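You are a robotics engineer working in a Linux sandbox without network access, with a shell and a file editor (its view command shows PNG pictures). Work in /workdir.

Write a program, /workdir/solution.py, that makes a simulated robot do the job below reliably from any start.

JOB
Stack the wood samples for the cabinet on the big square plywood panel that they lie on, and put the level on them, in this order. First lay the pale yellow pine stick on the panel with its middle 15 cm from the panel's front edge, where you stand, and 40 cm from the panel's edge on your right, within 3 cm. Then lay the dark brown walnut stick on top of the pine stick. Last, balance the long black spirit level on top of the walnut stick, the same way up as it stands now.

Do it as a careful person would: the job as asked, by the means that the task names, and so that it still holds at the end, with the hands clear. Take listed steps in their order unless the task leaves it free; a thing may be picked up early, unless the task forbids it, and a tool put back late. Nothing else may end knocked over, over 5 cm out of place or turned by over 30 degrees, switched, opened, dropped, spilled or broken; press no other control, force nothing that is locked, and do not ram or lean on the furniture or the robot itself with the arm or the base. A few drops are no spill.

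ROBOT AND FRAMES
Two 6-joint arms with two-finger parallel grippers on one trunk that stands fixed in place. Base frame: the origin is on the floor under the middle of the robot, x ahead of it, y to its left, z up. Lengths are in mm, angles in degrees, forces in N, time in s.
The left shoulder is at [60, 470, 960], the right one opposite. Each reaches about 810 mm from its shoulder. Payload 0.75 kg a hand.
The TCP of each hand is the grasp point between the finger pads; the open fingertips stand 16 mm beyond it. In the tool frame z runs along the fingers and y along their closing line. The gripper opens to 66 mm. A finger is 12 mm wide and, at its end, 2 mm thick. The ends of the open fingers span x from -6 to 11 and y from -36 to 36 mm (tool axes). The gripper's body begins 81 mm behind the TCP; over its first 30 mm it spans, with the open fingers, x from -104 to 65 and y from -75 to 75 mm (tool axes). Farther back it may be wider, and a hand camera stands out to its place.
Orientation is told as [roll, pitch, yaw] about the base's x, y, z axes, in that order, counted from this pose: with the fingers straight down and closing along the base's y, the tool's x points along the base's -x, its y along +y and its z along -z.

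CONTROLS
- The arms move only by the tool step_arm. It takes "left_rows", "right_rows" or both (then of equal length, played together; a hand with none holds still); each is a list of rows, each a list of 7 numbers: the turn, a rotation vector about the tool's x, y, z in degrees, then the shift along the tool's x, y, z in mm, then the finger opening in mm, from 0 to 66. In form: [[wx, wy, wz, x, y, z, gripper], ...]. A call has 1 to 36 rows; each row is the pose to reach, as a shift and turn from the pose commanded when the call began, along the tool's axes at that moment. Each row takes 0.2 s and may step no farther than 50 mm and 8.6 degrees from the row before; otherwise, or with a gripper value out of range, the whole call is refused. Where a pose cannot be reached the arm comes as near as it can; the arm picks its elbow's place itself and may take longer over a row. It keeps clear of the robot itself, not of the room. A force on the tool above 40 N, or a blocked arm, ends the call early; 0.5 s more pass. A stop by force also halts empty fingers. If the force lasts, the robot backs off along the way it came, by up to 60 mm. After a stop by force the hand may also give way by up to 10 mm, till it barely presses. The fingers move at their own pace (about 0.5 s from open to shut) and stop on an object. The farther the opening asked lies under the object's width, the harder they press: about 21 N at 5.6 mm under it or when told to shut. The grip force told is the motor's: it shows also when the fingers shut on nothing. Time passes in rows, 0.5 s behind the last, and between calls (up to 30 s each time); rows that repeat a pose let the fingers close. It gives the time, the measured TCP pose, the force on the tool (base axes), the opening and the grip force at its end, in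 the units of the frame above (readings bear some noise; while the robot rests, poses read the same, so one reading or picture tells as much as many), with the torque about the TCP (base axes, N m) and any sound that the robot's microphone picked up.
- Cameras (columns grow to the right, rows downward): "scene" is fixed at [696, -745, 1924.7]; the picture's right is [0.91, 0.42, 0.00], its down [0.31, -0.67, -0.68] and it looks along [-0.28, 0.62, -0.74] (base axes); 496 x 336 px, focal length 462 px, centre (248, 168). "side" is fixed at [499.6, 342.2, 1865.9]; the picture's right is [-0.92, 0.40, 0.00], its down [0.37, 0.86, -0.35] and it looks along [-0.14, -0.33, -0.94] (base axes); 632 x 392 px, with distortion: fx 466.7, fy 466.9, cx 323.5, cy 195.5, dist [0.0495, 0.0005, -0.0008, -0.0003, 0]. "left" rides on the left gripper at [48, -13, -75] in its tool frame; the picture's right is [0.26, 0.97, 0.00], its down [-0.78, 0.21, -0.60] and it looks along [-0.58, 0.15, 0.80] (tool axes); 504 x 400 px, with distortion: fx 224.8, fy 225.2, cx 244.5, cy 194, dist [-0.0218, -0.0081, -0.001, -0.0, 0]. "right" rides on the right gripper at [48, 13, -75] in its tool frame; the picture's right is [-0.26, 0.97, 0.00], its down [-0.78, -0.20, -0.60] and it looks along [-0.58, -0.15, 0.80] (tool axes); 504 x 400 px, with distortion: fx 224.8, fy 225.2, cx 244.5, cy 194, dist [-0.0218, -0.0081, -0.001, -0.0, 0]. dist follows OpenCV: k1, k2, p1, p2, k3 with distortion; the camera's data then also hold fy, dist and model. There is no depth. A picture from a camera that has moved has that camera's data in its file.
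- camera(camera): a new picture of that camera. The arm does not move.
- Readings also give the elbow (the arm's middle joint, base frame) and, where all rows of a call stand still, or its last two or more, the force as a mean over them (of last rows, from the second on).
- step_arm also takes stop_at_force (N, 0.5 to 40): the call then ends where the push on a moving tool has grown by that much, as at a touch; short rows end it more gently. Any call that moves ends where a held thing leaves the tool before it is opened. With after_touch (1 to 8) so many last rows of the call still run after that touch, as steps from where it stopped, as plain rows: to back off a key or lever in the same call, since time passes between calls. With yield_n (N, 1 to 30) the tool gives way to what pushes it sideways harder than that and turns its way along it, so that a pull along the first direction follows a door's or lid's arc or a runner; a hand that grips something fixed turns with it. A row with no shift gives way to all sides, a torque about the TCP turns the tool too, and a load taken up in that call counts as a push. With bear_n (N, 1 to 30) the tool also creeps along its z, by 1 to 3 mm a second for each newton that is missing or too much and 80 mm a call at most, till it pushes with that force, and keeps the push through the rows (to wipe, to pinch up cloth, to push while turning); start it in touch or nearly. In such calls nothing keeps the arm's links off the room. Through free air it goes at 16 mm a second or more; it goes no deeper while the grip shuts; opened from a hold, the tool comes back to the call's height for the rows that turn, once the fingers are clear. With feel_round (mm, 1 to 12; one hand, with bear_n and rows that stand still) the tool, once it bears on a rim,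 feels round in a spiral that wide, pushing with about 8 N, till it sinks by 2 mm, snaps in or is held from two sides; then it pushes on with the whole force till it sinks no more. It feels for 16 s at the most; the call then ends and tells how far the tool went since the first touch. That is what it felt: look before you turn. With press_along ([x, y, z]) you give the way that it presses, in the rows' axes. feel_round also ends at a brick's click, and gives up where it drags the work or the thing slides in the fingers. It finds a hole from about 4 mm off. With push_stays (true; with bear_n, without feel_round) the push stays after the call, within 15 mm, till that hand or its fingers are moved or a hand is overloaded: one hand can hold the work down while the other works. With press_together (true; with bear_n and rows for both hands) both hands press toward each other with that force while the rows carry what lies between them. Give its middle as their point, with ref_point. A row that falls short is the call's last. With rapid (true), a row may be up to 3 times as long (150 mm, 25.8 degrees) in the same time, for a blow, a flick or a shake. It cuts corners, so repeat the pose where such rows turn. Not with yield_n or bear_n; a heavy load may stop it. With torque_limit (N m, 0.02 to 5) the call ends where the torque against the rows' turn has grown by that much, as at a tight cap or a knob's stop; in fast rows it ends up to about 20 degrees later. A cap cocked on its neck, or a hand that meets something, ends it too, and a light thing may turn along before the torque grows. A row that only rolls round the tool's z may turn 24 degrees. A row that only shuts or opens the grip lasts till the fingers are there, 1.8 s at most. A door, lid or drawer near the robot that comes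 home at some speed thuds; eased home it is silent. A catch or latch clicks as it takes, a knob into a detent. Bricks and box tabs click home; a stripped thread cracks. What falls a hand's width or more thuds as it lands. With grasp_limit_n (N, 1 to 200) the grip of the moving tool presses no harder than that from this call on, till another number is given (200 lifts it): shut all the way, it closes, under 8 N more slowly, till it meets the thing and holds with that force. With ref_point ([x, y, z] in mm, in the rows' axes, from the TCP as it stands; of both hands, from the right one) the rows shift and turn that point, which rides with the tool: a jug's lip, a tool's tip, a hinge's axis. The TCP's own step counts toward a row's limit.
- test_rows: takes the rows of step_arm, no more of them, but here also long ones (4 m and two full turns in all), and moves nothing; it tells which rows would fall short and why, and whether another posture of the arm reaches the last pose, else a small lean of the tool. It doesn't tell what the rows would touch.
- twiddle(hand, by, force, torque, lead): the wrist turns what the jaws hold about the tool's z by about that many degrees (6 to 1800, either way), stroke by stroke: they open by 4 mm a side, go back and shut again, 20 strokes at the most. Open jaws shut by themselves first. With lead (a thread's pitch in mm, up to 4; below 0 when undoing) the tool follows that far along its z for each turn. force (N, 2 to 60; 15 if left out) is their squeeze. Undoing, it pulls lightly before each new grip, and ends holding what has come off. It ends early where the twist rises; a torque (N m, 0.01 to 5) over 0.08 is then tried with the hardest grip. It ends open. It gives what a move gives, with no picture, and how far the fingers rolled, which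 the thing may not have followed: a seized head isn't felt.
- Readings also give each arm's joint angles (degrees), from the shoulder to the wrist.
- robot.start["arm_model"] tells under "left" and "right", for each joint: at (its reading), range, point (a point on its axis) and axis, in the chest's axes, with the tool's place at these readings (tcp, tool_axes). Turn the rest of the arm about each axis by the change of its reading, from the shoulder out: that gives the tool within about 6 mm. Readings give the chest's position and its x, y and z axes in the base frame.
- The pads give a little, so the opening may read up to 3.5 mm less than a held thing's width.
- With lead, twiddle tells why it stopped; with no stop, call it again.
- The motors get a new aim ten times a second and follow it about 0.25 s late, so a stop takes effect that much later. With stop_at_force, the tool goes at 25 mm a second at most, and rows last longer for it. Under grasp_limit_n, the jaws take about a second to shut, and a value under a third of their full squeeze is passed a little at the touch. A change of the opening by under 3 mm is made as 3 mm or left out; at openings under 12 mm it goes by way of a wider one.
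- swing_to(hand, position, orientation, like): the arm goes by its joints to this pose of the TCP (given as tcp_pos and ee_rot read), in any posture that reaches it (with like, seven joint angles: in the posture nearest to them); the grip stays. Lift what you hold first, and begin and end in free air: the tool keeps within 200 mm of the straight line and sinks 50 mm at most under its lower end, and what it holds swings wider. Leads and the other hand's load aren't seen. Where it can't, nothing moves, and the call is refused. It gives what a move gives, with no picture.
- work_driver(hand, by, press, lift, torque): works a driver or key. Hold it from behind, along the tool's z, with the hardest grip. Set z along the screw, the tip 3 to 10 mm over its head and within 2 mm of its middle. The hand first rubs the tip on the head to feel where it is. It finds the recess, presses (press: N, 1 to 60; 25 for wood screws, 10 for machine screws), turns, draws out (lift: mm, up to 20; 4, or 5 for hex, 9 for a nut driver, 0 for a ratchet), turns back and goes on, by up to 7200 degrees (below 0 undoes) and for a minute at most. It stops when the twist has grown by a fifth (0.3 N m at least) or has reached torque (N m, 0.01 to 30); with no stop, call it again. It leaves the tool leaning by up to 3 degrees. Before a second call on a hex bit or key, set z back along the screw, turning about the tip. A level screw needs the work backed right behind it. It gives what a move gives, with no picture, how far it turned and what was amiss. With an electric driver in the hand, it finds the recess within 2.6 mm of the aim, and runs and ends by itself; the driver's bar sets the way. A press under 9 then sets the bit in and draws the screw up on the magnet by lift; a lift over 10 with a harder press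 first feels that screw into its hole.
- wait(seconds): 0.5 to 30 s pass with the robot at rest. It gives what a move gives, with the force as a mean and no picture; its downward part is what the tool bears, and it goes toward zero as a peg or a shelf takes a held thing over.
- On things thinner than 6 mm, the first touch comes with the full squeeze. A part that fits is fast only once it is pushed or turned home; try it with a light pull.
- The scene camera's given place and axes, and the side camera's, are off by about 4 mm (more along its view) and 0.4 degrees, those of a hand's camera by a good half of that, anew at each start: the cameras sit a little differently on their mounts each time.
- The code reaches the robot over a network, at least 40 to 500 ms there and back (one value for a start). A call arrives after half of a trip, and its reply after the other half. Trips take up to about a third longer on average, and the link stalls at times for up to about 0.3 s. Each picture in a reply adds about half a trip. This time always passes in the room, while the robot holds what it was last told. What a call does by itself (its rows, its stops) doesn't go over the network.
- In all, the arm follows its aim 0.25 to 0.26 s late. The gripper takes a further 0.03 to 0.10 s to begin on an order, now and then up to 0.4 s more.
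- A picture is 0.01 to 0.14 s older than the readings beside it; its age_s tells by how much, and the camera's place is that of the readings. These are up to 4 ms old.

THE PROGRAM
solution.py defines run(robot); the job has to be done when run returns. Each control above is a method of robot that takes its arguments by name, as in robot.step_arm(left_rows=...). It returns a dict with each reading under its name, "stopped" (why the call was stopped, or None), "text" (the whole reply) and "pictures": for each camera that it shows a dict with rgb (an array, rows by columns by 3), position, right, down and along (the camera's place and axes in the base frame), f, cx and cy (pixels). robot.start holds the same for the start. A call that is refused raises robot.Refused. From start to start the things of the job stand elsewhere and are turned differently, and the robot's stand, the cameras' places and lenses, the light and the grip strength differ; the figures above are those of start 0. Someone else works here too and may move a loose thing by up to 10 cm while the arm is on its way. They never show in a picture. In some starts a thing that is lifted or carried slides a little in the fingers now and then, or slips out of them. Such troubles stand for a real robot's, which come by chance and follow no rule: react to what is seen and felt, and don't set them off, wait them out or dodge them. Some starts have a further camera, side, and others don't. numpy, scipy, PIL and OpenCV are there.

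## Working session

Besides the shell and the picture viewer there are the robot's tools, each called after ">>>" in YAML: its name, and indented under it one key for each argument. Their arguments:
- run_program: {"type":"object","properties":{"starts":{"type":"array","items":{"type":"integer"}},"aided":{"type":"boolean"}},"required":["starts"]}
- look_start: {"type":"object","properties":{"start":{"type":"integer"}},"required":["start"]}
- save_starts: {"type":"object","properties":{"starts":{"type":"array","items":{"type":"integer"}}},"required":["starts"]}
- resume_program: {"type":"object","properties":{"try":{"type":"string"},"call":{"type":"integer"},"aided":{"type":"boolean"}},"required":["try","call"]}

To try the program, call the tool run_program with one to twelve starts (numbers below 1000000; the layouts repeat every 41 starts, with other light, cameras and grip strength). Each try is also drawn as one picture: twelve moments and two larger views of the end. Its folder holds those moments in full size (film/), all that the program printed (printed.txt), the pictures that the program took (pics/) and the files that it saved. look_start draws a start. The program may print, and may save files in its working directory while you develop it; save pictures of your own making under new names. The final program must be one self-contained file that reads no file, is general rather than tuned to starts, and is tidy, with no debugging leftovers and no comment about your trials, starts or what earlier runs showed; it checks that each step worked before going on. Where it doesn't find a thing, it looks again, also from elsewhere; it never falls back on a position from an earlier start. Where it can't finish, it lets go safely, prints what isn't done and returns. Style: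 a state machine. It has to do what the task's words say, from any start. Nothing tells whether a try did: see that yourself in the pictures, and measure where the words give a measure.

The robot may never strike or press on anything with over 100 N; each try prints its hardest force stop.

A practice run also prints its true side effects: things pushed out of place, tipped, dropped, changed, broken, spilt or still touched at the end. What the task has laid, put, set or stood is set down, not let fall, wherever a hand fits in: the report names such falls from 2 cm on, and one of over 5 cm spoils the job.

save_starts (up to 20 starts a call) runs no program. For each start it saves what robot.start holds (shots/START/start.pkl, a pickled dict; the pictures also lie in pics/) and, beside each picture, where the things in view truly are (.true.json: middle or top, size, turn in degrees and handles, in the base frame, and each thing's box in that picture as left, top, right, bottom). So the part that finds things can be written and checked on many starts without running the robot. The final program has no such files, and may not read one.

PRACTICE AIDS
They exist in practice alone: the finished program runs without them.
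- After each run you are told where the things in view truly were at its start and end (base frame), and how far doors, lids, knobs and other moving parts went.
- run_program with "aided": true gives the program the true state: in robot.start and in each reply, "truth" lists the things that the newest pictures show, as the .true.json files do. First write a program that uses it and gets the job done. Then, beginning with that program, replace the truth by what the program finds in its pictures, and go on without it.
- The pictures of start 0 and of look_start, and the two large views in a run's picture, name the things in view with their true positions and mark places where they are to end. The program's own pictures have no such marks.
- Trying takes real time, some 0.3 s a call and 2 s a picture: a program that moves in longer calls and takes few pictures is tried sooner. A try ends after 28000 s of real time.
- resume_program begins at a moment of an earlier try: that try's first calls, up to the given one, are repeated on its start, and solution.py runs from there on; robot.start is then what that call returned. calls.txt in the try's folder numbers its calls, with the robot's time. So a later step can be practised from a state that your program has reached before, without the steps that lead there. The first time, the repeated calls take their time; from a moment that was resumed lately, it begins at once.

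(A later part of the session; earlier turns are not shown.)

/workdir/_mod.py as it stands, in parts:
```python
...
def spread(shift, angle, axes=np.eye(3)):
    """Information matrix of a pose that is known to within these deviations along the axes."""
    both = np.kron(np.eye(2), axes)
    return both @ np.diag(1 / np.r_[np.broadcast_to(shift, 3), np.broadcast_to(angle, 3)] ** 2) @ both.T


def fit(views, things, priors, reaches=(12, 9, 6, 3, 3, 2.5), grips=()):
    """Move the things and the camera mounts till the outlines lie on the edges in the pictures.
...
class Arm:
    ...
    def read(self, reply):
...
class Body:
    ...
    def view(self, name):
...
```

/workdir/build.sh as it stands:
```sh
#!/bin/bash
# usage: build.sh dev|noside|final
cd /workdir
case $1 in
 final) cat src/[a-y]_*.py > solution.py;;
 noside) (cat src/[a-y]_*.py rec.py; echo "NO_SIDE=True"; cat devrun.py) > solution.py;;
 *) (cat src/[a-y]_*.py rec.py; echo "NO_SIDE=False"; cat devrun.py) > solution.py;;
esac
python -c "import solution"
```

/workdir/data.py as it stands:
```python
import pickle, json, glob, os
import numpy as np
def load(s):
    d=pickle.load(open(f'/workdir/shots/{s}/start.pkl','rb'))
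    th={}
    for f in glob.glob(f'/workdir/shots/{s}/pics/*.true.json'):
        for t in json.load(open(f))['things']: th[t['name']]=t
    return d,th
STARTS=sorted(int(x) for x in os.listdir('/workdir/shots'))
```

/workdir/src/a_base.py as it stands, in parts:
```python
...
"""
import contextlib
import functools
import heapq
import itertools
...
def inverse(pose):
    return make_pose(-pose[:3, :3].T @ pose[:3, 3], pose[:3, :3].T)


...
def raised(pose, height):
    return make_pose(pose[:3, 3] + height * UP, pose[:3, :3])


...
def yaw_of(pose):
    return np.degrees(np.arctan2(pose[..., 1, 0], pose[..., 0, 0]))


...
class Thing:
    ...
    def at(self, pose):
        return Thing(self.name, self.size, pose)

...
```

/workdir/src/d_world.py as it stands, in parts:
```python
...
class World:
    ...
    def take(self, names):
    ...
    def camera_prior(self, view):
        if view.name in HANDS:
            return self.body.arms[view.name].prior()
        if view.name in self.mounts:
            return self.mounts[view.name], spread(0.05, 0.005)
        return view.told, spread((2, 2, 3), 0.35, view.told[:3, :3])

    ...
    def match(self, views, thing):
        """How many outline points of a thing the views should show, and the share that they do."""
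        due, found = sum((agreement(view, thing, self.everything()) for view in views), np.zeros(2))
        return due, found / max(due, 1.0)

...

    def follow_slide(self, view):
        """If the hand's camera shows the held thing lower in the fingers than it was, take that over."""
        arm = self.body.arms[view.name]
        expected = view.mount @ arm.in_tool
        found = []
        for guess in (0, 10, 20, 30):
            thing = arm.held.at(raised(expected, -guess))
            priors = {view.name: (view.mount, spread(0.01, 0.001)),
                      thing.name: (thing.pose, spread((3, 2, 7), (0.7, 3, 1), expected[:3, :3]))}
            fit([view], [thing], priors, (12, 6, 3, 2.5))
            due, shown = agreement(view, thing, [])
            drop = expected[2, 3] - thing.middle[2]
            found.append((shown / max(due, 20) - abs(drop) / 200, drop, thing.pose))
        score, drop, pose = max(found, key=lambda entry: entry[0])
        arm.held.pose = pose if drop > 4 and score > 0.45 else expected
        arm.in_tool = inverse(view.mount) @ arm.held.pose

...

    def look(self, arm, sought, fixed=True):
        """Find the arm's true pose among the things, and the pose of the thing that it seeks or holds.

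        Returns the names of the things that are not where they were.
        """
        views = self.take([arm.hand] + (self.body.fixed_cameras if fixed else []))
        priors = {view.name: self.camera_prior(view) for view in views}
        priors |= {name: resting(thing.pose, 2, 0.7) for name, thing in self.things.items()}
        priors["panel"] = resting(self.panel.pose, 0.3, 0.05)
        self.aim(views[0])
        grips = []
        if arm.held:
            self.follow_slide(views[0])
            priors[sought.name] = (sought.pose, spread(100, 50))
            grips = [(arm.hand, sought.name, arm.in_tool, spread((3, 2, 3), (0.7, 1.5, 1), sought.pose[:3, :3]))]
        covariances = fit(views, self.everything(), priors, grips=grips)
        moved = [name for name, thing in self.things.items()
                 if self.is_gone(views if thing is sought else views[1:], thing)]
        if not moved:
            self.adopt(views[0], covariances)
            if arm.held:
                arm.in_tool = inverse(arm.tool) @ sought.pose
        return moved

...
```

```bash
cd /workdir && cat bench.py t10.py t11.py replay.py summ.py; ls runs | tail -20
```

```text
"""Chained replay of logged runs with the current vision code."""
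import sys,glob,os,pickle,time,cv2
from replay import *
from multiprocessing import Pool
def chain(run,cams=None,upto=None,hook=None,limit=45):
    log,snaps=loaded(run)
    cams=cams or eval(open(f'runs/{run}/trace.txt').readline()[8:])
    rob=Replayer(log,0,cams); b=Body(rob); w=World(b); out=[]; at=1; sought=None; offset=None
    take=w.take
    def take2(names):
        v=take(names); w.views=v; w.clears=[x.clear.copy() for x in v]; w.cls=[{k:c.copy() for k,c in x.classes.items()} for x in v]; return v
    w.take=take2
    for i,(name,n,a,k,S) in enumerate(snaps[:limit]):
        for nm,kk,r in log[at:n]:
            if nm!='step_arm': continue
            h='left' if 'left_rows' in kk else 'right'; arm=b.arms[h]; g=kk[h+'_rows'][-1][6]
            if g>0 and arm.held:
                t=arm.held; arm.held=None; z=S['things'][t.name][1][2,3] if t.name in S['things'] else t.middle[2]
                t.pose=flat_pose(*t.middle[:2],z,yaw_of(t.pose))
            for x in b.arms.values(): x.read(r)
            if g==0 and arm.opening>0 and sought in w.things and arm.grips(w.things[sought]): arm.take_up(w.things[sought])
            arm.opening=g
        at=n; rob.n=n; T=true_things(log,n); t0=time.time()
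        if hook: hook(i,w,T)
        if name=='survey':
            w.survey(*[b.arms[x] for x in a]); flags=[x for x in ORDER if x not in w.things]; kind='S'
            if offset is None and len(w.things)==3 and T and len(T)==4: offset=np.mean([w.things[x].middle-T[x].middle for x in ORDER],0)*[1,1,0]
            names=list(w.things)
        else:
            sought=a[1]
            if sought not in w.things: out.append((run,i,'X',sought,[],None,0)); continue
            fixed=any(x[0]=='camera' and x[1]['camera']=='scene' for x in log[n:n+2])
            flags=w.look(b.arms[a[0]],w.things[sought],fixed); kind='H' if b.arms[a[0]].held else 'A' if fixed else 'B'; names=[sought]
        for x in names or [None]:
            e=None
            if x and T and x in T and offset is not None:
                e=np.r_[T[x].pose[:3,:3].T@(w.things[x].middle-T[x].middle-offset),wrap(yaw_of(w.things[x].pose)-yaw_of(T[x].pose),180)]
            out.append((run,i,kind,x,flags,e,time.time()-t0))
        if i==upto:
            for v,c,cl in zip(w.views,w.clears,w.cls): v.clear=c; v.classes=cl
            return w,T,out
    return out
def job(a):
    cv2.setNumThreads(1); return chain(*a)
if __name__=='__main__':
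    runs=[os.path.basename(d) for p in sys.argv[1].split(',') for d in sorted(glob.glob(f'runs/{p}*'))]
    cams=['scene'] if 'scene' in sys.argv else None
    with Pool(2) as p: res=sum(p.map(job,[(r,cams) for r in runs],1),[])
    pickle.dump(res,open('v/bench.pkl','wb'))
    seen=set()
    for run,i,kind,x,flags,e,dt in res:
        if flags and (run,i) not in seen: seen.add((run,i)); print('FLAG',run,i,kind,flags)
        if e is not None and (abs(e[0])>10 or abs(e[1])>5 or abs(e[2])>5.5 or abs(e[3])>3): print('BIG',run,i,kind,x,e)
    for kind in 'SABH':
        for x in ORDER:
            E=np.array([e for r,i,k,n,f,e,dt in res if k==kind and n==x and e is not None])
            if len(E): print(kind,x,len(E),'rms',np.sqrt((E**2).mean(0)),'max',np.abs(E).max(0),'mean z %.1f'%E[:,2].mean())
    print('mean time',{k:round(np.mean([r[-1] for r in res if r[2]==k]),2) for k in 'SABH'})
from bench import *
run=sys.argv[1]; ims=[]
for i in map(int,sys.argv[2].split(',')):
    w,T,out=chain(run,['scene'] if 'scene' in sys.argv else None,upto=i,limit=999)
    for o in out[-4:]: print(o[1:6])
    for h,a in w.body.arms.items(): print(h,a.error,np.sqrt(a.doubt.diagonal()))
    for nme,t in w.things.items(): print('   ',nme,t.middle,turn_of(t.pose[:3,:3]),[(v.name,agreement(v,t,w.everything()).round().tolist(),float(vacated(v,t,w.everything()))) for v in w.views])
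    th=w.everything(); ref=list(w.things.values()) or list(T.values())
    for c in ((False,True) if 'cls' in sys.argv else (False,)):
        row=[crop(v,draw(v,th,3,c),ref,3) for v in w.views]; ims+=row+[np.zeros((5,5,3),np.uint8)]*(3-len(row))
tile(ims,3,'v/a.png')
"""scores of the slide hypotheses in all held looks"""
from bench import *
import dev
def one(run):
    cv2.setNumThreads(1); L=[]
    def hook(i,w,T):
        def fs(view):
            arm=w.body.arms[view.name]; row=[]
            for drop in (0,10,20,30):
                thing=arm.held.at(raised(view.mount@arm.in_tool,-drop)); z0=(view.mount@arm.in_tool)[2,3]
                priors={view.name:(view.mount,spread(0.01,0.001)),thing.name:(thing.pose,spread((3,2,5),(0.7,3,1),thing.pose[:3,:3]))}
                fit([view],[thing],priors,(12,6,3,2.5)); due,shown=agreement(view,thing,[])
                row.append('%3d/%3d %.2f dz%5.1f'%(shown,due,shown/max(due,20),z0-thing.middle[2]))
            L.append(f'{run[4:]} {i:2d} {arm.held.name[0]} '+' | '.join(row))
            World.follow_slide(w,view)
        w.follow_slide=fs
    chain(run,None,None,hook); return L
if __name__=='__main__':
    runs=[os.path.basename(d) for p in sys.argv[1].split(',') for d in sorted(glob.glob(f'runs/{p}*'))]
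    with Pool(2) as p: res=sum(p.map(one,runs,1),[])
    open('v/slide.txt','w').write('\n'.join(res))
    for l in res:
        sc=[float(x.split()[-3] if x.split()[-2]=='dz' else x.split()[-2]) for x in l.split('|')]
        if sc[0]<0.7 or max(sc[1:])>sc[0]+0.05: print(l)
    print(len(res))
import sys,pickle
from dev import *
np.set_printoptions(precision=1,suppress=True,linewidth=200)
class Replayer:
    def __init__(s,log,n,cams=None):
        s.start=dict(log[0][2]); s.log=log; s.n=n
        if cams: s.start['pictures']={k:v for k,v in s.start['pictures'].items() if k in cams or k in HANDS}
    def camera(s,camera):
        for name,k,r in s.log[s.n:]:
            if name!='camera': break
            if k['camera']==camera: s.last=r; return r
        raise KeyError(camera)
_cache={}
def loaded(run):
    if run not in _cache:
        _cache.clear(); _cache[run]=(pickle.load(open(f'runs/{run}/log.pkl','rb')),pickle.load(open(f'runs/{run}/snaps.pkl','rb')))
    return _cache[run]
def true_things(log,n):
    known={}
    for i,(name,k,r) in enumerate(log):
        if i>=n and name!='camera': break
        if 'truth' in r: known.update({t['name']:t for t in r['truth']})
    return truth_things(known) if known else None
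def restore(run,i):
    log,snaps=loaded(run); name,n,a,k,S=snaps[i]
    cams=eval(open(f'runs/{run}/trace.txt').readline()[8:])
    b=Body(Replayer(log,n,cams)); w=World(b)
    w.things={nm:Thing(nm,sz.copy(),p.copy()) for nm,(sz,p) in S['things'].items()}
    w.panel=None if S['panel'] is None else Thing('panel',np.zeros(3),S['panel'].copy()); w.corner_seen=S['corner_seen']; w.mounts=dict(S['mounts'])
    for h,d in S['arms'].items():
        for kk,v in d.items(): setattr(b.arms[h],kk,w.things.get(v) if kk=='held' else v)
    w.views=[]; take=w.take
    def take2(names):
        v=take(names); w.views=v; w.clears=[x.clear.copy() for x in v]; w.cls=[{k:c.copy() for k,c in x.classes.items()} for x in v]; return v
    w.take=take2
    a=[b.arms.get(x,w.things.get(x)) if isinstance(x,str) else x for x in a]
    def go():
        r=getattr(w,name)(*a,**k)
        for v,c,cl in zip(w.views,w.clears,w.cls): v.clear=c; v.classes=cl
        return r
    return w,go,true_things(log,n),name
def crop(view,im,things,scale,pad=30):
    if view.name in HANDS: return cv2.resize(im,None,fx=1.25/scale,fy=1.25/scale,interpolation=cv2.INTER_AREA)
    px=np.vstack([view.project(t.corners()) for t in things if t.name!='panel']); px=px[px[:,0]>-1e3]
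    if not len(px): return im
    lo=np.maximum((px.min(0)-pad)*scale,0).astype(int); hi=((px.max(0)+pad)*scale).astype(int)
    im=im[lo[1]:hi[1],lo[0]:hi[0]]
    f=min(1,630/max(im.shape[1],1),500/max(im.shape[0],1))
    return cv2.resize(im,None,fx=f,fy=f,interpolation=cv2.INTER_AREA) if im.size else np.zeros((5,5,3),np.uint8)
def show(run,idx,use_truth=False,cls=True):
    ims=[];n=0
    for i in idx:
        w,go,T,name=restore(run,i); r=go()
        if use_truth: w.things={k:v for k,v in T.items() if k!='panel'}
        print(i,name,r,{n:(t.middle,round(float(yaw_of(t.pose)),1)) for n,t in w.things.items()})
        for nme,t in w.things.items():
            print('   ',nme,[(v.name,agreement(v,t,w.everything()).round().tolist(),vacated(v,t,w.everything())) for v in w.views])
        th=w.everything(); ref=list(w.things.values()) or list(T.values())
        for c in ((False,True) if cls else (False,)):
            row=[crop(v,draw(v,th,3,c),ref,3) for v in w.views]; ims+=row+[np.zeros((5,5,3),np.uint8)]*(3-len(row))
    tile(ims,3,'v/a.png')
if __name__=='__main__':
    show(sys.argv[1],[int(x) for x in sys.argv[2].split(',')],'truth' in sys.argv,'nocls' not in sys.argv)
import sys,glob,re
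for d in sorted(glob.glob(f'runs/{sys.argv[1]}*')):
    L=open(d+'/trace.txt').read().split('\n'); print('==',d,L[0])
    for i,l in enumerate(L):
        if l.startswith(' PLAN'): print(l,L[i+1])
        elif l.startswith(('UPSET','END','CRASH','SEARCH','GIVE')): print(f'{i}:',l)
        elif l.startswith('RELEASE') and 'r' in sys.argv: print('      ',l)
011_start14
011_start15
011_start16
011_start17
011_start6
011_start7
011_start8
011_start9
012_start18
012_start19
012_start20
012_start21
012_start22
012_start23
012_start24
012_start25
012_start26
012_start27
012_start28
012_start29
```

```bash
cd /workdir && export OMP_NUM_THREADS=1 && ./build.sh dev && grep -n "WATCH\|LOOK\[2[5-9]\|LOOK\[3\|      off\|^LIFT\|^CARRY\|^LINE\|^UPSET\|^RELEASE\|^SET" runs/012_start18/trace.txt | tail -42 | cut -c1-330; cat v/slide.txt | head -70
```

```text
75:      off [-19.5  -9.7  79.7   0.4  -0.4  -1.1] in hand [-1.4  0.9  4.5  0.4  1.6  0.1]
79:      off [ 1.3  0.5 14.5 -0.0 -0.1 -0.2] in hand [-1.0  1.0  4.6  0.5  1.8  0.2]
80:SET_DOWN [ 1.3  0.5 14.5 -0.0 -0.1 -0.2]
84:RELEASE [ 0.6 -0.7 -1.4 -0.1  0.2 -0.1]
108:LIFT [-130.6   77.8  -46.0   -0.0   -0.0   29.3]
112:      off [-129.6   74.9   38.1    0.5    0.2   28.3] in hand [ 1.3  0.0  0.4  0.1 -0.3  0.4]
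113:CARRY [-129.6   74.9   38.1    0.5    0.2   28.3]
115: WATCH 0.1s off [-68.5  39.8  50.2  -1.2  -0.3  14.4] in hand [ 1.3  0.0  0.4  0.1 -0.3  0.4]  TRUTH p(405,-29,955|-90.0 t0.0) w(365,-95,1043|-76.0 t2.0) l(517,-49,955|-89.0 t0.0)
117: WATCH 0.1s off [ 2.4 -1.4 33.9 -0.2 -0.4 -0.0] in hand [ 1.3  0.0  0.4  0.1 -0.3  0.4]  TRUTH p(405,-29,955|-90.0 t0.0) w(406,-22,1027|-90.0 t2.0) l(517,-49,955|-89.0 t0.0)
118:LINE_UP [ 2.4 -1.4 33.9 -0.2 -0.4 -0.0]
120:      off [ 6.4 -1.7 34.0 -0.3 -1.4 -0.6] in hand [-1.3 -0.0  0.4  0.0 -0.5  0.4]
123:      off [ 2.7  0.1 17.4 -0.0 -0.1  0.0] in hand [-1.9 -0.0  0.5  0.1 -0.5  0.4]
124:SET_DOWN [ 2.7  0.1 17.4 -0.0 -0.1  0.0]
129:RELEASE [-0.4 -1.6 -0.7  0.1 -0.0 -0.2]
154:LIFT [ -20.5 -110.7  -76.4   -0.1   -0.0   -0.1]
156:UPSET the right arm stopped: stopped in row 6 (right hand): the held thing left the tool; the commanded pose is now the measured one
180:LIFT [ -21.3 -108.4  -76.4    0.1   -0.0    0.5]
184:      off [-34.5 -92.3  11.7  -0.5   3.1  -0.9] in hand [-0.4  1.0 29.5  0.7 -3.1  1.2]
185:UPSET the level slid down to the fingertips
189: WATCH 0.2s off [-17.5  35.5 131.3  -1.1  -0.3   0.0] in hand [-0.4  1.0 29.5  0.7 -3.1  1.2]  TRUTH p(405,-29,955|-90.0 t0.0) w(406,-29,993|-90.0 t0.0) l(479,-70,1089|-88.0 t3.0)
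191:LINE_UP [ 1.5 -0.4 24.6  0.1 -0.1  0.3]
193:      off [-0.1  2.7 28.4 -0.2 -2.5  1.8] in hand [ 2.2 -0.9 25.5  0.7 -0.6 -0.0]
196:      off [-1.3 -1.4 17.9 -0.3 -0.7  0.2] in hand [ 2.8 -0.9 25.5  0.6 -0.5 -0.1]
197:SET_DOWN [-1.3 -1.4 17.9 -0.3 -0.7  0.2]
202:RELEASE [ 3.2 -1.2  1.1 -0.2 -0.8 -0.1]
217: LOOK[25] 0.4s [] err [-6.8  6.7 -6.6 -3.0 -0.3 -2.9] sd [0.5 1.6 0.5 0.2 0.2 0.2] l(509,-45,955|90.9) w(399,-27,993|90.2) p(398,-27,955|-89.7)  TRUTH p(405,-29,955|-90.0 t0.0) w(406,-29,993|-90.0 t0.0) l(516,-47,955|-89.0 t0.0)
221: LOOK[26] 0.2s [] err [-7.7  6.4 -8.0 -3.3 -0.2 -2.6] sd [1.2 2.3 1.2 0.3 0.4 0.3] l(510,-45,955|90.4) w(399,-27,993|90.2) p(398,-27,955|-90.1)  TRUTH p(405,-29,955|-90.0 t0.0) w(406,-29,993|-90.0 t0.0) l(516,-47,955|-89.0 t0.0)
229:LIFT [ -18.4 -110.7  -76.3   -0.2   -0.0    0.0]
232: LOOK[27] 0.5s [] err [-6.5 10.0 -6.9 -3.6 -0.1 -2.5] sd [0.6 1.8 0.8 0.2 0.2 0.2] l(500,-50,1064|88.4) w(399,-27,993|90.2) p(397,-28,955|-89.2)  TRUTH p(405,-29,955|-90.0 t0.0) w(406,-29,993|-90.0 t0.0) l(504,-54,1069|-90.0 t0.0)
233:      off [ -23.7 -100.6   33.0   -0.5    3.0   -1.8] in hand [ 0.1  1.5  8.4  0.5 -2.5  1.8]
234:CARRY [ -23.7 -100.6   33.0   -0.5    3.0   -1.8]
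237: WATCH 0.2s off [-12.0 -48.6  35.2  -0.4   2.0  -1.0] in hand [ 0.1  1.5  8.4  0.5 -2.5  1.8]  TRUTH p(405,-29,955|-90.0 t0.0) w(406,-29,993|-90.0 t0.0) l(451,-43,1070|-89.0 t1.0)
239: WATCH 0.1s off [-1.1  0.7 35.0 -0.5  0.1  0.1] in hand [ 0.1  1.5  8.4  0.5 -2.5  1.8]  TRUTH p(405,-29,955|-90.0 t0.0) w(406,-29,993|-90.0 t0.0) l(401,-33,1070|-87.0 t3.0)
240:LINE_UP [-1.1  0.7 35.0 -0.5  0.1  0.1]
241: LOOK[28] 0.5s [] err [ -8.8   9.8 -11.1  -4.7  -0.1  -1.1] sd [0.8 2.3 1.5 0.3 0.4 0.3] l(397,-29,1060|91.2) w(397,-27,993|90.2) p(398,-27,955|-89.7)  TRUTH p(405,-29,955|-90.0 t0.0) w(406,-29,993|-90.0 t0.0) l(401,-33,1070|-87.0 t3.0)
242:      off [-2.0 -0.1 28.7 -0.5  2.0  1.0] in hand [ 0.3  2.5  9.5  0.7 -3.2  2.5]
244: LOOK[29] 0.5s [] err [ -9.6   9.4 -11.0  -5.0  -0.0  -0.6] sd [0.8 2.0 1.5 0.3 0.4 0.2] l(393,-26,1048|90.7) w(397,-27,993|90.4) p(398,-27,955|-89.9)  TRUTH p(405,-29,955|-90.0 t0.0) w(406,-29,993|-90.0 t0.0) l(398,-30,1058|-88.0 t5.0)
245:      off [ 0.5  3.2 16.4  0.2  0.5  0.3] in hand [ 0.8  2.4  9.3  0.7 -3.6  2.8]
247: LOOK[30] 0.7s [] err [ -9.6   9.3 -11.4  -5.0   0.1  -0.4] sd [0.7 1.9 1.4 0.3 0.4 0.2] l(397,-27,1048|90.5) w(397,-27,993|90.4) p(398,-27,955|-90.0)  TRUTH p(405,-29,955|-90.0 t0.0) w(406,-29,993|-90.0 t0.0) l(401,-30,1059|-88.0 t5.0)
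248:      off [ 0.1 -0.5 16.4 -0.3  0.0  0.1] in hand [ 1.0  3.0 10.1  0.8 -3.7  2.9]
249:SET_DOWN [ 0.1 -0.5 16.4 -0.3  0.0  0.1]
261:RELEASE [ 2.0  1.5 -7.1 -1.4 -1.8  0.1]
start0  3 p  67/ 86 0.78 dz -0.3 |  64/ 85 0.75 dz -0.1 |  38/ 95 0.40 dz 20.6 |  37/ 97 0.38 dz 31.0
start0  4 p  70/ 86 0.81 dz  0.6 |  71/ 86 0.83 dz  0.7 |  39/ 96 0.41 dz 19.6 |  42/100 0.42 dz 29.4
start0  5 p  75/ 85 0.88 dz -0.0 |  76/ 86 0.88 dz  0.1 |  36/ 93 0.39 dz 19.6 |  37/ 96 0.39 dz 29.3
start0  9 w  56/ 61 0.92 dz -0.5 |  57/ 61 0.93 dz -0.6 |  21/ 75 0.28 dz 20.2 |  24/ 78 0.31 dz 30.2
start0 10 w  70/ 77 0.91 dz  0.2 |  69/ 77 0.90 dz  0.3 |  39/ 86 0.45 dz 20.2 |  38/ 87 0.44 dz 30.2
start0 11 w  51/ 60 0.85 dz -0.2 |  52/ 60 0.87 dz -0.3 |  35/ 86 0.41 dz 20.1 |  35/ 88 0.40 dz 30.1
start0 18 l  36/ 47 0.76 dz  1.3 |  36/ 47 0.76 dz  1.6 |   7/ 45 0.16 dz 25.4 |  10/ 57 0.18 dz 32.3
start0 19 l  21/ 48 0.44 dz  0.1 |  25/ 50 0.51 dz  0.9 |  12/ 56 0.23 dz 19.6 |  16/ 59 0.28 dz 37.7
start0 20 l  33/ 47 0.69 dz -0.0 |  20/ 52 0.38 dz  2.1 |  11/ 56 0.21 dz 19.5 |  18/ 60 0.31 dz 38.0
start1  6 p  23/ 47 0.49 dz -1.5 |  25/ 46 0.54 dz -0.3 |  12/ 57 0.21 dz 12.5 |   0/ 73 0.00 dz 30.0
start1  7 p  45/ 47 0.96 dz  0.7 |  46/ 48 0.96 dz  0.7 |  12/ 58 0.21 dz 15.7 |   9/ 61 0.15 dz 23.1
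start1  8 p  36/ 51 0.71 dz  0.2 |  36/ 51 0.71 dz  0.3 |  12/ 56 0.21 dz 14.2 |  12/ 58 0.21 dz 21.2
start1 12 w  58/ 64 0.91 dz -1.2 |  58/ 63 0.92 dz -1.0 |  21/ 69 0.30 dz 19.6 |  22/ 77 0.29 dz 29.4
start1 13 w  59/ 66 0.89 dz  3.3 |  61/ 67 0.91 dz  3.3 |  61/ 67 0.91 dz  3.4 |  20/ 74 0.27 dz 29.3
start1 14 w  58/ 67 0.87 dz  0.1 |  58/ 67 0.87 dz  0.2 |  56/ 67 0.84 dz  0.4 |  22/ 80 0.28 dz 29.3
start1 18 l  25/ 27 0.92 dz  0.4 |  25/ 27 0.94 dz  0.1 |   3/ 39 0.08 dz 20.8 |   4/ 41 0.10 dz 28.1
start1 19 l  32/ 33 0.96 dz  3.0 |  40/ 42 0.95 dz  3.7 |   4/ 42 0.11 dz 28.0 |   5/ 45 0.13 dz 34.8
start1 20 l  42/ 42 1.00 dz  1.5 |  42/ 42 1.00 dz  1.7 |   5/ 44 0.11 dz 27.5 |  10/ 49 0.21 dz 36.3
start2  9 p  72/ 74 0.97 dz -0.2 |  73/ 75 0.97 dz -0.2 |  73/ 74 0.99 dz -0.1 |  22/ 83 0.27 dz 26.3
start2 10 p  63/ 74 0.85 dz -0.6 |  64/ 75 0.85 dz -0.6 |  64/ 75 0.85 dz -0.6 |  22/ 84 0.26 dz 26.5
start2 11 p  71/ 74 0.96 dz  0.0 |  71/ 74 0.96 dz  0.1 |  70/ 73 0.96 dz  0.1 |  21/ 83 0.25 dz 26.9
start2 15 w  59/ 60 0.98 dz  0.1 |  57/ 59 0.97 dz  0.2 |  57/ 59 0.97 dz  0.2 |  19/ 72 0.26 dz 27.3
start2 16 w  57/ 60 0.95 dz  0.1 |  57/ 60 0.95 dz  0.1 |  39/ 63 0.62 dz  3.0 |  19/ 71 0.27 dz 28.4
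start2 17 w  51/ 57 0.89 dz -1.0 |  50/ 58 0.86 dz -0.4 |  45/ 59 0.76 dz -0.2 |  19/ 71 0.27 dz 28.2
start2 21 l  25/ 25 1.00 dz  0.5 |  25/ 25 1.00 dz  0.6 |   2/ 38 0.06 dz 23.2 |   2/ 42 0.06 dz 29.7
start2 22 l  14/ 25 0.57 dz  0.1 |   7/ 36 0.21 dz 10.8 |   4/ 40 0.10 dz 19.5 |   5/ 41 0.13 dz 25.0
start2 23 l  13/ 29 0.47 dz -2.9 |   6/ 36 0.19 dz 12.7 |   5/ 38 0.13 dz 14.8 |   4/ 41 0.10 dz 26.8
start3  3 p  34/ 45 0.76 dz -1.7 |  29/ 43 0.67 dz  0.2 |  11/ 55 0.20 dz 13.6 |   0/ 67 0.00 dz 30.3
start3  4 p  46/ 47 0.98 dz  1.9 |  42/ 45 0.93 dz  2.0 |  12/ 56 0.21 dz 13.8 |   0/ 71 0.00 dz 30.0
start3  8 w  63/ 64 0.98 dz -1.1 |  62/ 64 0.97 dz -1.1 |  23/ 71 0.32 dz 19.9 |  23/ 78 0.29 dz 29.7
start3  9 w  63/ 65 0.97 dz  0.1 |  63/ 65 0.97 dz  0.1 |  22/ 69 0.32 dz 19.6 |  22/ 78 0.28 dz 29.4
start3 10 w  64/ 65 0.98 dz  0.1 |  63/ 65 0.97 dz  0.1 |  22/ 70 0.31 dz 19.6 |  25/ 77 0.32 dz 29.5
start3 17 l  48/ 50 0.95 dz  0.0 |  48/ 50 0.95 dz  0.3 |  47/ 50 0.93 dz  0.5 |  10/ 60 0.17 dz 30.2
start3 18 l  49/ 50 0.97 dz  0.1 |  50/ 50 0.99 dz  0.3 |  21/ 61 0.35 dz 18.1 |  10/ 62 0.16 dz 28.5
start3 19 l  50/ 50 0.99 dz -0.1 |  50/ 50 0.99 dz  0.1 |  22/ 62 0.36 dz 18.8 |  10/ 62 0.16 dz 29.1
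start4  6 p  46/ 62 0.74 dz -2.2 |  44/ 61 0.72 dz -0.5 |  16/ 64 0.25 dz 15.8 |  16/ 68 0.24 dz 23.9
start4  7 p  60/ 61 0.98 dz  1.6 |  59/ 61 0.97 dz  1.7 |  16/ 65 0.25 dz 17.8 |  15/ 67 0.22 dz 25.8
start4  8 p  60/ 61 0.98 dz  0.1 |  59/ 61 0.97 dz  0.2 |  16/ 67 0.24 dz 17.0 |  16/ 67 0.24 dz 25.2
start4  9 p  60/ 61 0.98 dz -0.1 |  59/ 61 0.97 dz -0.1 |  16/ 66 0.24 dz 16.5 |  17/ 67 0.25 dz 24.7
start4 13 w  61/ 62 0.98 dz -2.7 |  60/ 61 0.98 dz -2.7 |  20/ 69 0.29 dz 19.0 |  20/ 73 0.27 dz 28.5
start4 14 w  55/ 62 0.89 dz  0.0 |  56/ 63 0.89 dz  0.0 |  55/ 62 0.89 dz  0.1 |  19/ 73 0.26 dz 28.7
start4 15 w  56/ 62 0.90 dz  0.2 |  55/ 62 0.89 dz  0.3 |  57/ 64 0.89 dz  0.6 |  19/ 74 0.26 dz 29.0
start4 22 l  34/ 38 0.89 dz -0.1 |  34/ 39 0.88 dz  0.7 |  28/ 48 0.57 dz  2.1 |   7/ 52 0.15 dz 23.4
start4 23 l  37/ 39 0.95 dz -0.1 |  38/ 39 0.97 dz -0.4 |  11/ 46 0.24 dz 10.9 |   1/ 51 0.03 dz 29.9
start4 24 l  38/ 39 0.99 dz -0.1 |  38/ 39 0.99 dz -0.3 |   9/ 47 0.19 dz 11.8 |   1/ 51 0.03 dz 30.0
start5  3 p  27/ 48 0.56 dz -1.3 |  10/ 58 0.17 dz 10.7 |  12/ 60 0.20 dz 18.6 |  15/ 63 0.24 dz 26.4
start5  4 p  32/ 48 0.67 dz  1.7 |  35/ 49 0.71 dz  1.8 |  15/ 61 0.25 dz 17.9 |  17/ 64 0.27 dz 27.0
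start5  5 p  28/ 47 0.60 dz  0.2 |  29/ 48 0.60 dz  0.3 |  16/ 61 0.26 dz 16.3 |  16/ 62 0.26 dz 23.9
start5  9 w  53/ 66 0.80 dz -1.3 |  52/ 66 0.79 dz -1.3 |  22/ 74 0.30 dz 20.3 |  25/ 76 0.33 dz 30.1
start5 10 w  63/ 66 0.95 dz  0.4 |  65/ 67 0.97 dz  0.4 |  27/ 74 0.36 dz 19.8 |  27/ 74 0.36 dz 29.6
start5 11 w  61/ 66 0.92 dz  0.0 |  63/ 67 0.94 dz  0.1 |  25/ 74 0.34 dz 19.7 |  23/ 75 0.31 dz 29.6
start5 18 l  32/ 34 0.96 dz -0.9 |  16/ 40 0.40 dz  5.3 |  11/ 49 0.22 dz 20.3 |  11/ 51 0.22 dz 25.3
start5 19 l  31/ 34 0.93 dz  0.8 |  18/ 39 0.48 dz  4.6 |  10/ 48 0.22 dz 21.2 |  11/ 51 0.21 dz 26.6
start5 20 l  33/ 35 0.96 dz -0.2 |  33/ 35 0.96 dz -0.1 |  10/ 48 0.22 dz 21.6 |  11/ 51 0.21 dz 26.2
start10  3 p  33/ 54 0.61 dz  5.1 |  32/ 55 0.58 dz  5.1 |  16/ 65 0.25 dz 20.9 |  17/ 67 0.25 dz 29.5
start10  4 p  57/ 60 0.95 dz  2.9 |  58/ 61 0.95 dz  2.9 |  20/ 67 0.30 dz 18.6 |  20/ 71 0.28 dz 27.8
start10  8 w  64/ 73 0.88 dz -2.1 |  64/ 72 0.89 dz -2.0 |  32/ 82 0.39 dz 20.4 |  30/ 84 0.36 dz 30.3
start10  9 w  71/ 75 0.95 dz  0.7 |  72/ 77 0.94 dz  0.8 |  27/ 83 0.33 dz 20.0 |  26/ 88 0.30 dz 30.0
start10 10 w  68/ 73 0.93 dz -0.3 |  68/ 73 0.93 dz -0.2 |  27/ 80 0.34 dz 19.9 |  26/ 82 0.32 dz 29.9
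start10 17 l  23/ 37 0.62 dz  0.6 |  10/ 45 0.22 dz 15.7 |  10/ 49 0.21 dz 22.4 |  10/ 52 0.20 dz 27.7
start10 18 l  21/ 37 0.57 dz  0.0 |  10/ 43 0.24 dz  6.9 |   9/ 49 0.19 dz 21.1 |   9/ 53 0.18 dz 28.4
start10 19 l  22/ 36 0.61 dz -0.1 |  23/ 37 0.62 dz -0.0 |   9/ 49 0.19 dz 22.0 |  10/ 53 0.20 dz 28.2
start10 23 l  19/ 37 0.52 dz  0.5 |  11/ 44 0.26 dz 16.8 |  11/ 49 0.23 dz 22.3 |  11/ 51 0.23 dz 28.5
start10 24 l  22/ 39 0.56 dz  2.8 |  22/ 39 0.56 dz  2.9 |  10/ 50 0.20 dz 24.3 |   8/ 53 0.15 dz 30.8
start10 25 l  26/ 39 0.66 dz -0.0 |  26/ 39 0.66 dz  0.1 |  12/ 50 0.24 dz 23.5 |  13/ 54 0.25 dz 30.1
start11  6 p  24/ 49 0.49 dz -0.8 |  10/ 51 0.20 dz  1.4 |  12/ 58 0.21 dz 15.8 |  14/ 60 0.23 dz 24.6
start11  7 p  33/ 48 0.69 dz  0.3 |  33/ 48 0.69 dz  0.4 |  12/ 58 0.21 dz 15.6 |  11/ 60 0.18 dz 24.6
start11  8 p  29/ 47 0.62 dz -0.4 |  29/ 47 0.62 dz -0.4 |  10/ 59 0.17 dz 14.6 |  12/ 59 0.20 dz 22.4
start11 12 w  59/ 66 0.89 dz -2.3 |  57/ 64 0.89 dz -2.3 |  24/ 71 0.34 dz 19.9 |  24/ 79 0.30 dz 29.6
start11 13 w  62/ 65 0.95 dz  0.2 |  62/ 65 0.95 dz  0.2 |  25/ 71 0.35 dz 19.6 |  24/ 77 0.31 dz 29.4
```

```bash
cd /workdir && export OMP_NUM_THREADS=1 && cat dev.py && python t10.py 012_start18 27 cls
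```

```text
import glob
_src=''.join(open(f).read() for f in sorted(glob.glob('/workdir/src/[a-y]_*.py')))
open('/workdir/_mod.py','w').write(_src)
from _mod import *
from data import *
NAMES={'pine':'pine offcut','walnut':'walnut offcut','level':'spirit level'}
def truth_things(th):
    out={}
    for n,k in NAMES.items():
        if k in th:
            t=th[k]; out[n]=Thing(n,np.array(SIZES[n]),flat_pose(t['centre'][0],t['centre'][1],t['centre'][2],t['yaw']+(90 if n=='pine' else 0)))
    t=th['square plywood panel']; P=flat_pose(*t['centre'][:2],932,0.573)@make_pose([-762.5,-762.5,0]); out['panel']=Thing('panel',np.zeros(3),P)
    return out
def draw(view,things,scale=2,cls=False):
    im=view.rgb[...,::-1].copy(); im=255*(im/255)**0.7
    if cls: im=255*np.dstack([view.classes['level']*0.7+view.classes['panel']*0.2,view.classes['pine']+view.classes['panel']*0.2+view.classes['vial'],view.classes['walnut']+view.classes['pine']+view.classes['panel']*0.2]).clip(0,1)
    im[...,1]+=40*(1-view.clear)
    im=cv2.resize(im.clip(0,255).astype(np.uint8),None,fx=scale,fy=scale,interpolation=cv2.INTER_LINEAR)
    for t in things:
        pts,px,n,_=outline(view,t,things)
        if not len(px): continue
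        o,w=find_edges(view,t.name,px,n,3)
        for p,oo,ww in zip(px,o,w):
            cv2.circle(im,tuple(np.round((p+0.5)*scale-0.5).astype(int)),3 if view.name in HANDS else 1,(0,255,0) if ww>0.3 and abs(oo)<1.6 else (0,0,255),-1)
    return im
def tile(ims,n,path):
    h=max(i.shape[0] for i in ims); w=max(i.shape[1] for i in ims)
    ims=[cv2.copyMakeBorder(i,0,h-i.shape[0],0,w-i.shape[1],cv2.BORDER_CONSTANT) for i in ims]
    while len(ims)%n: ims.append(np.zeros_like(ims[0]))
    cv2.imwrite(path,np.vstack([np.hstack(ims[i:i+n]) for i in range(0,len(ims),n)]))
(24, 'S', 'pine', [], array([-0. , -0.3,  0.1,  0.1]))
(25, 'A', 'level', [], array([ 0.3, -0.7,  0. , -0.1]))
(26, 'B', 'level', [], array([-0.8,  0.3,  0. , -0.6]))
(27, 'H', 'level', [], array([-1.8,  2.3, -4.9, -1.5]))
left [-7.6  6.9  5.7 -1.   0.2 -1.8] [1.  0.9 0.3 0.1 0.3 0.2]
right [-6.6  8.6 -7.  -3.5 -0.1 -2.6] [0.6 1.7 0.8 0.2 0.2 0.2]
    level [ 500.   -50.2 1064.1] [-2.7  1.9 88.4] [('right', [33.0, 31.0], 0.0), ('scene', [31.0, 14.0], 0.0), ('side', [42.0, 42.0], 0.0)]
    walnut [399.3 -27.  993. ] [ 0.   0.  90.2] [('right', [44.0, 41.0], 0.0), ('scene', [32.0, 31.0], 0.0), ('side', [59.0, 33.0], 0.0)]
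    pine [397.4 -28.4 955.1] [  0.   -0.  -89.2] [('right', [28.0, 24.0], 0.0), ('scene', [1.0, 0.0], 0.0), ('side', [23.0, 23.0], 0.0)]
```

View /workdir/v/a.png

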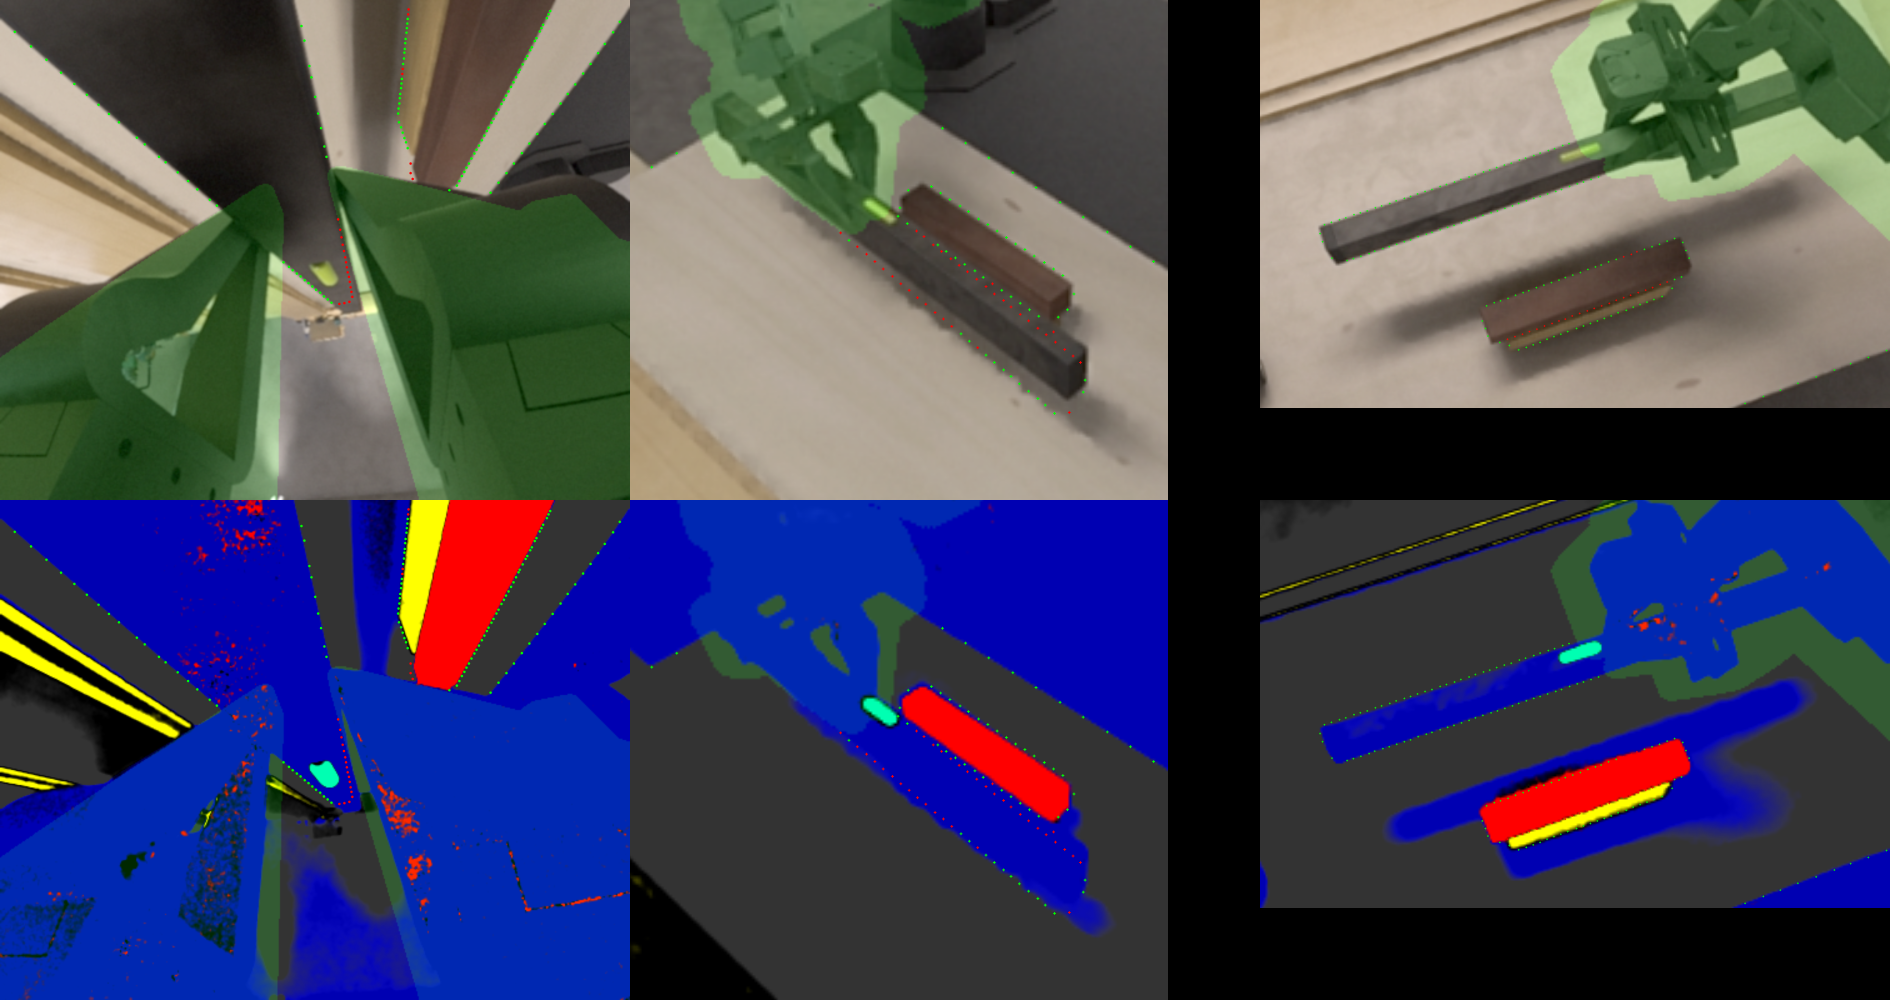

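```bash
cd /workdir && export OMP_NUM_THREADS=1 && cp src/d_world.py v/d_world_old.py && python - <<'EOF'
import re
p='src/d_world.py'; s=open(p).read()
old=s[s.index("    def follow_slide(self, view):"):s.index("    def look(self, arm, sought")]
new='''    def follow_slide(self, views):
        """If the views show the held thing lower in the fingers than it was, take that over."""
        arm, mount = self.body.arms[views[0].name], views[0].mount
        expected = mount @ arm.in_tool
        found = []
        for guess, leeway, tilt in ((0, 2, 0.7), (10, 5, 3), (20, 5, 3), (30, 5, 3)):
            trial, thing = [copy.copy(view) for view in views], arm.held.at(raised(expected, -guess))
            priors = {view.name: self.camera_prior(view) for view in views}
            priors |= {arm.hand: (mount, spread(2, 0.4)), thing.name: (thing.pose, spread(100, 50))}
            seat = spread((3, 2, leeway), (0.7, tilt, 1), expected[:3, :3])
            fit(trial, [thing], priors, (12, 6, 3, 2.5), [(arm.hand, thing.name, inverse(mount) @ thing.pose, seat)])
            due, share = self.match(trial, thing)
            pose = mount @ inverse(trial[0].mount) @ thing.pose
            drop = expected[2, 3] - pose[2, 3]
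            found.append((share * min(1.0, due / 20) - abs(drop) / 200, drop, pose))
        score, drop, pose = max(found, key=lambda entry: entry[0])
        arm.held.pose = pose if drop > 5 and score > 0.45 else expected
        arm.in_tool = inverse(mount) @ arm.held.pose

    def watch(self, arm):
        self.follow_slide(self.take([arm.hand]))

'''
s=s.replace(old,new).replace("self.follow_slide(views[0])","self.follow_slide(views)")
open(p,'w').write(s)
p='src/a_base.py'; s=open(p).read(); s=s.replace("import contextlib\n","import contextlib\nimport copy\n"); open(p,'w').write(s)
p='dev.py'; s=open(p).read()
s=s.replace("t['yaw']+(90 if n=='pine' else 0)))\n","t['yaw']+(90 if n=='pine' else 0))); out[n].tilt=t.get('tilt',0)\n"); open(p,'w').write(s)
p='bench.py'; s=open(p).read()
s=s.replace("yaw_of(T[x].pose),180)]","yaw_of(T[x].pose),180),np.degrees(np.arccos(min(1,w.things[x].pose[2,2])))-T[x].tilt%90]")
s=s.replace("or abs(e[3])>3)","or abs(e[3])>3 or abs(e[4])>2.5)")
open(p,'w').write(s)
EOF
python t10.py 012_start18 27,28,29 | grep -v "^ \|^left\|^right"; python -c "
import pickle; log=pickle.load(open('runs/012_start18/log.pkl','rb')); print([r['truth'] for n,k,r in log if 'truth' in r][-9])"
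```

```text
(24, 'S', 'pine', [], array([-0. , -0.3,  0.1,  0.1,  0. ]))
(25, 'A', 'level', [], array([ 0.3, -0.7,  0. , -0.1,  0. ]))
(26, 'B', 'level', [], array([-0.7,  0.3,  0. , -0.6,  0. ]))
(27, 'H', 'level', [], array([ -2.2,   6.3, -13.8,  -0.4,   0.8]))
(25, 'A', 'level', [], array([ 0.3, -0.7,  0. , -0.1,  0. ]))
(26, 'B', 'level', [], array([-0.7,  0.3,  0. , -0.6,  0. ]))
(27, 'H', 'level', [], array([ -2.2,   6.3, -13.8,  -0.4,   0.8]))
(28, 'H', 'level', [], array([ -1.8,   2.6, -11.8,  -1.7,  -1.3]))
(26, 'B', 'level', [], array([-0.7,  0.3,  0. , -0.6,  0. ]))
(27, 'H', 'level', [], array([ -2.2,   6.3, -13.8,  -0.4,   0.8]))
(28, 'H', 'level', [], array([ -1.8,   2.6, -11.8,  -1.7,  -1.3]))
(29, 'H', 'level', [], array([ -1.7,   2.3, -12.6,  -1.2,  -4.7]))
[{'name': 'pine offcut', 'centre': [405.0, -29.0, 955.0], 'size': [39.0, 170.0, 46.0], 'yaw': -180.0, 'tilt': 0, 'foot_top_z': [932.0, 978.0]}, {'name': 'square plywood panel', 'centre': [1014.0, 339.0, 926.0], 'size': [1525.0, 1525.0, 12.0], 'yaw': -89.0, 'tilt': 0, 'foot_top_z': [920.0, 932.0]}, {'name': 'walnut offcut', 'centre': [406.0, -28.0, 993.0], 'size': [204.0, 32.0, 31.0], 'yaw': -90.0, 'tilt': 0, 'foot_top_z': [978.0, 1009.0]}, {'name': 'spirit level', 'centre': [397.0, -28.0, 1031.0], 'size': [472.0, 24.0, 46.0], 'yaw': -87.0, 'tilt': 1, 'foot_top_z': [1008.0, 1055.0]}, {'name': 'tape measure', 'centre': [450.0, 330.0, 965.0], 'size': [72.0, 32.0, 67.0], 'yaw': -90.0, 'tilt': 1, 'foot_top_z': [932.0, 999.0]}]
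```

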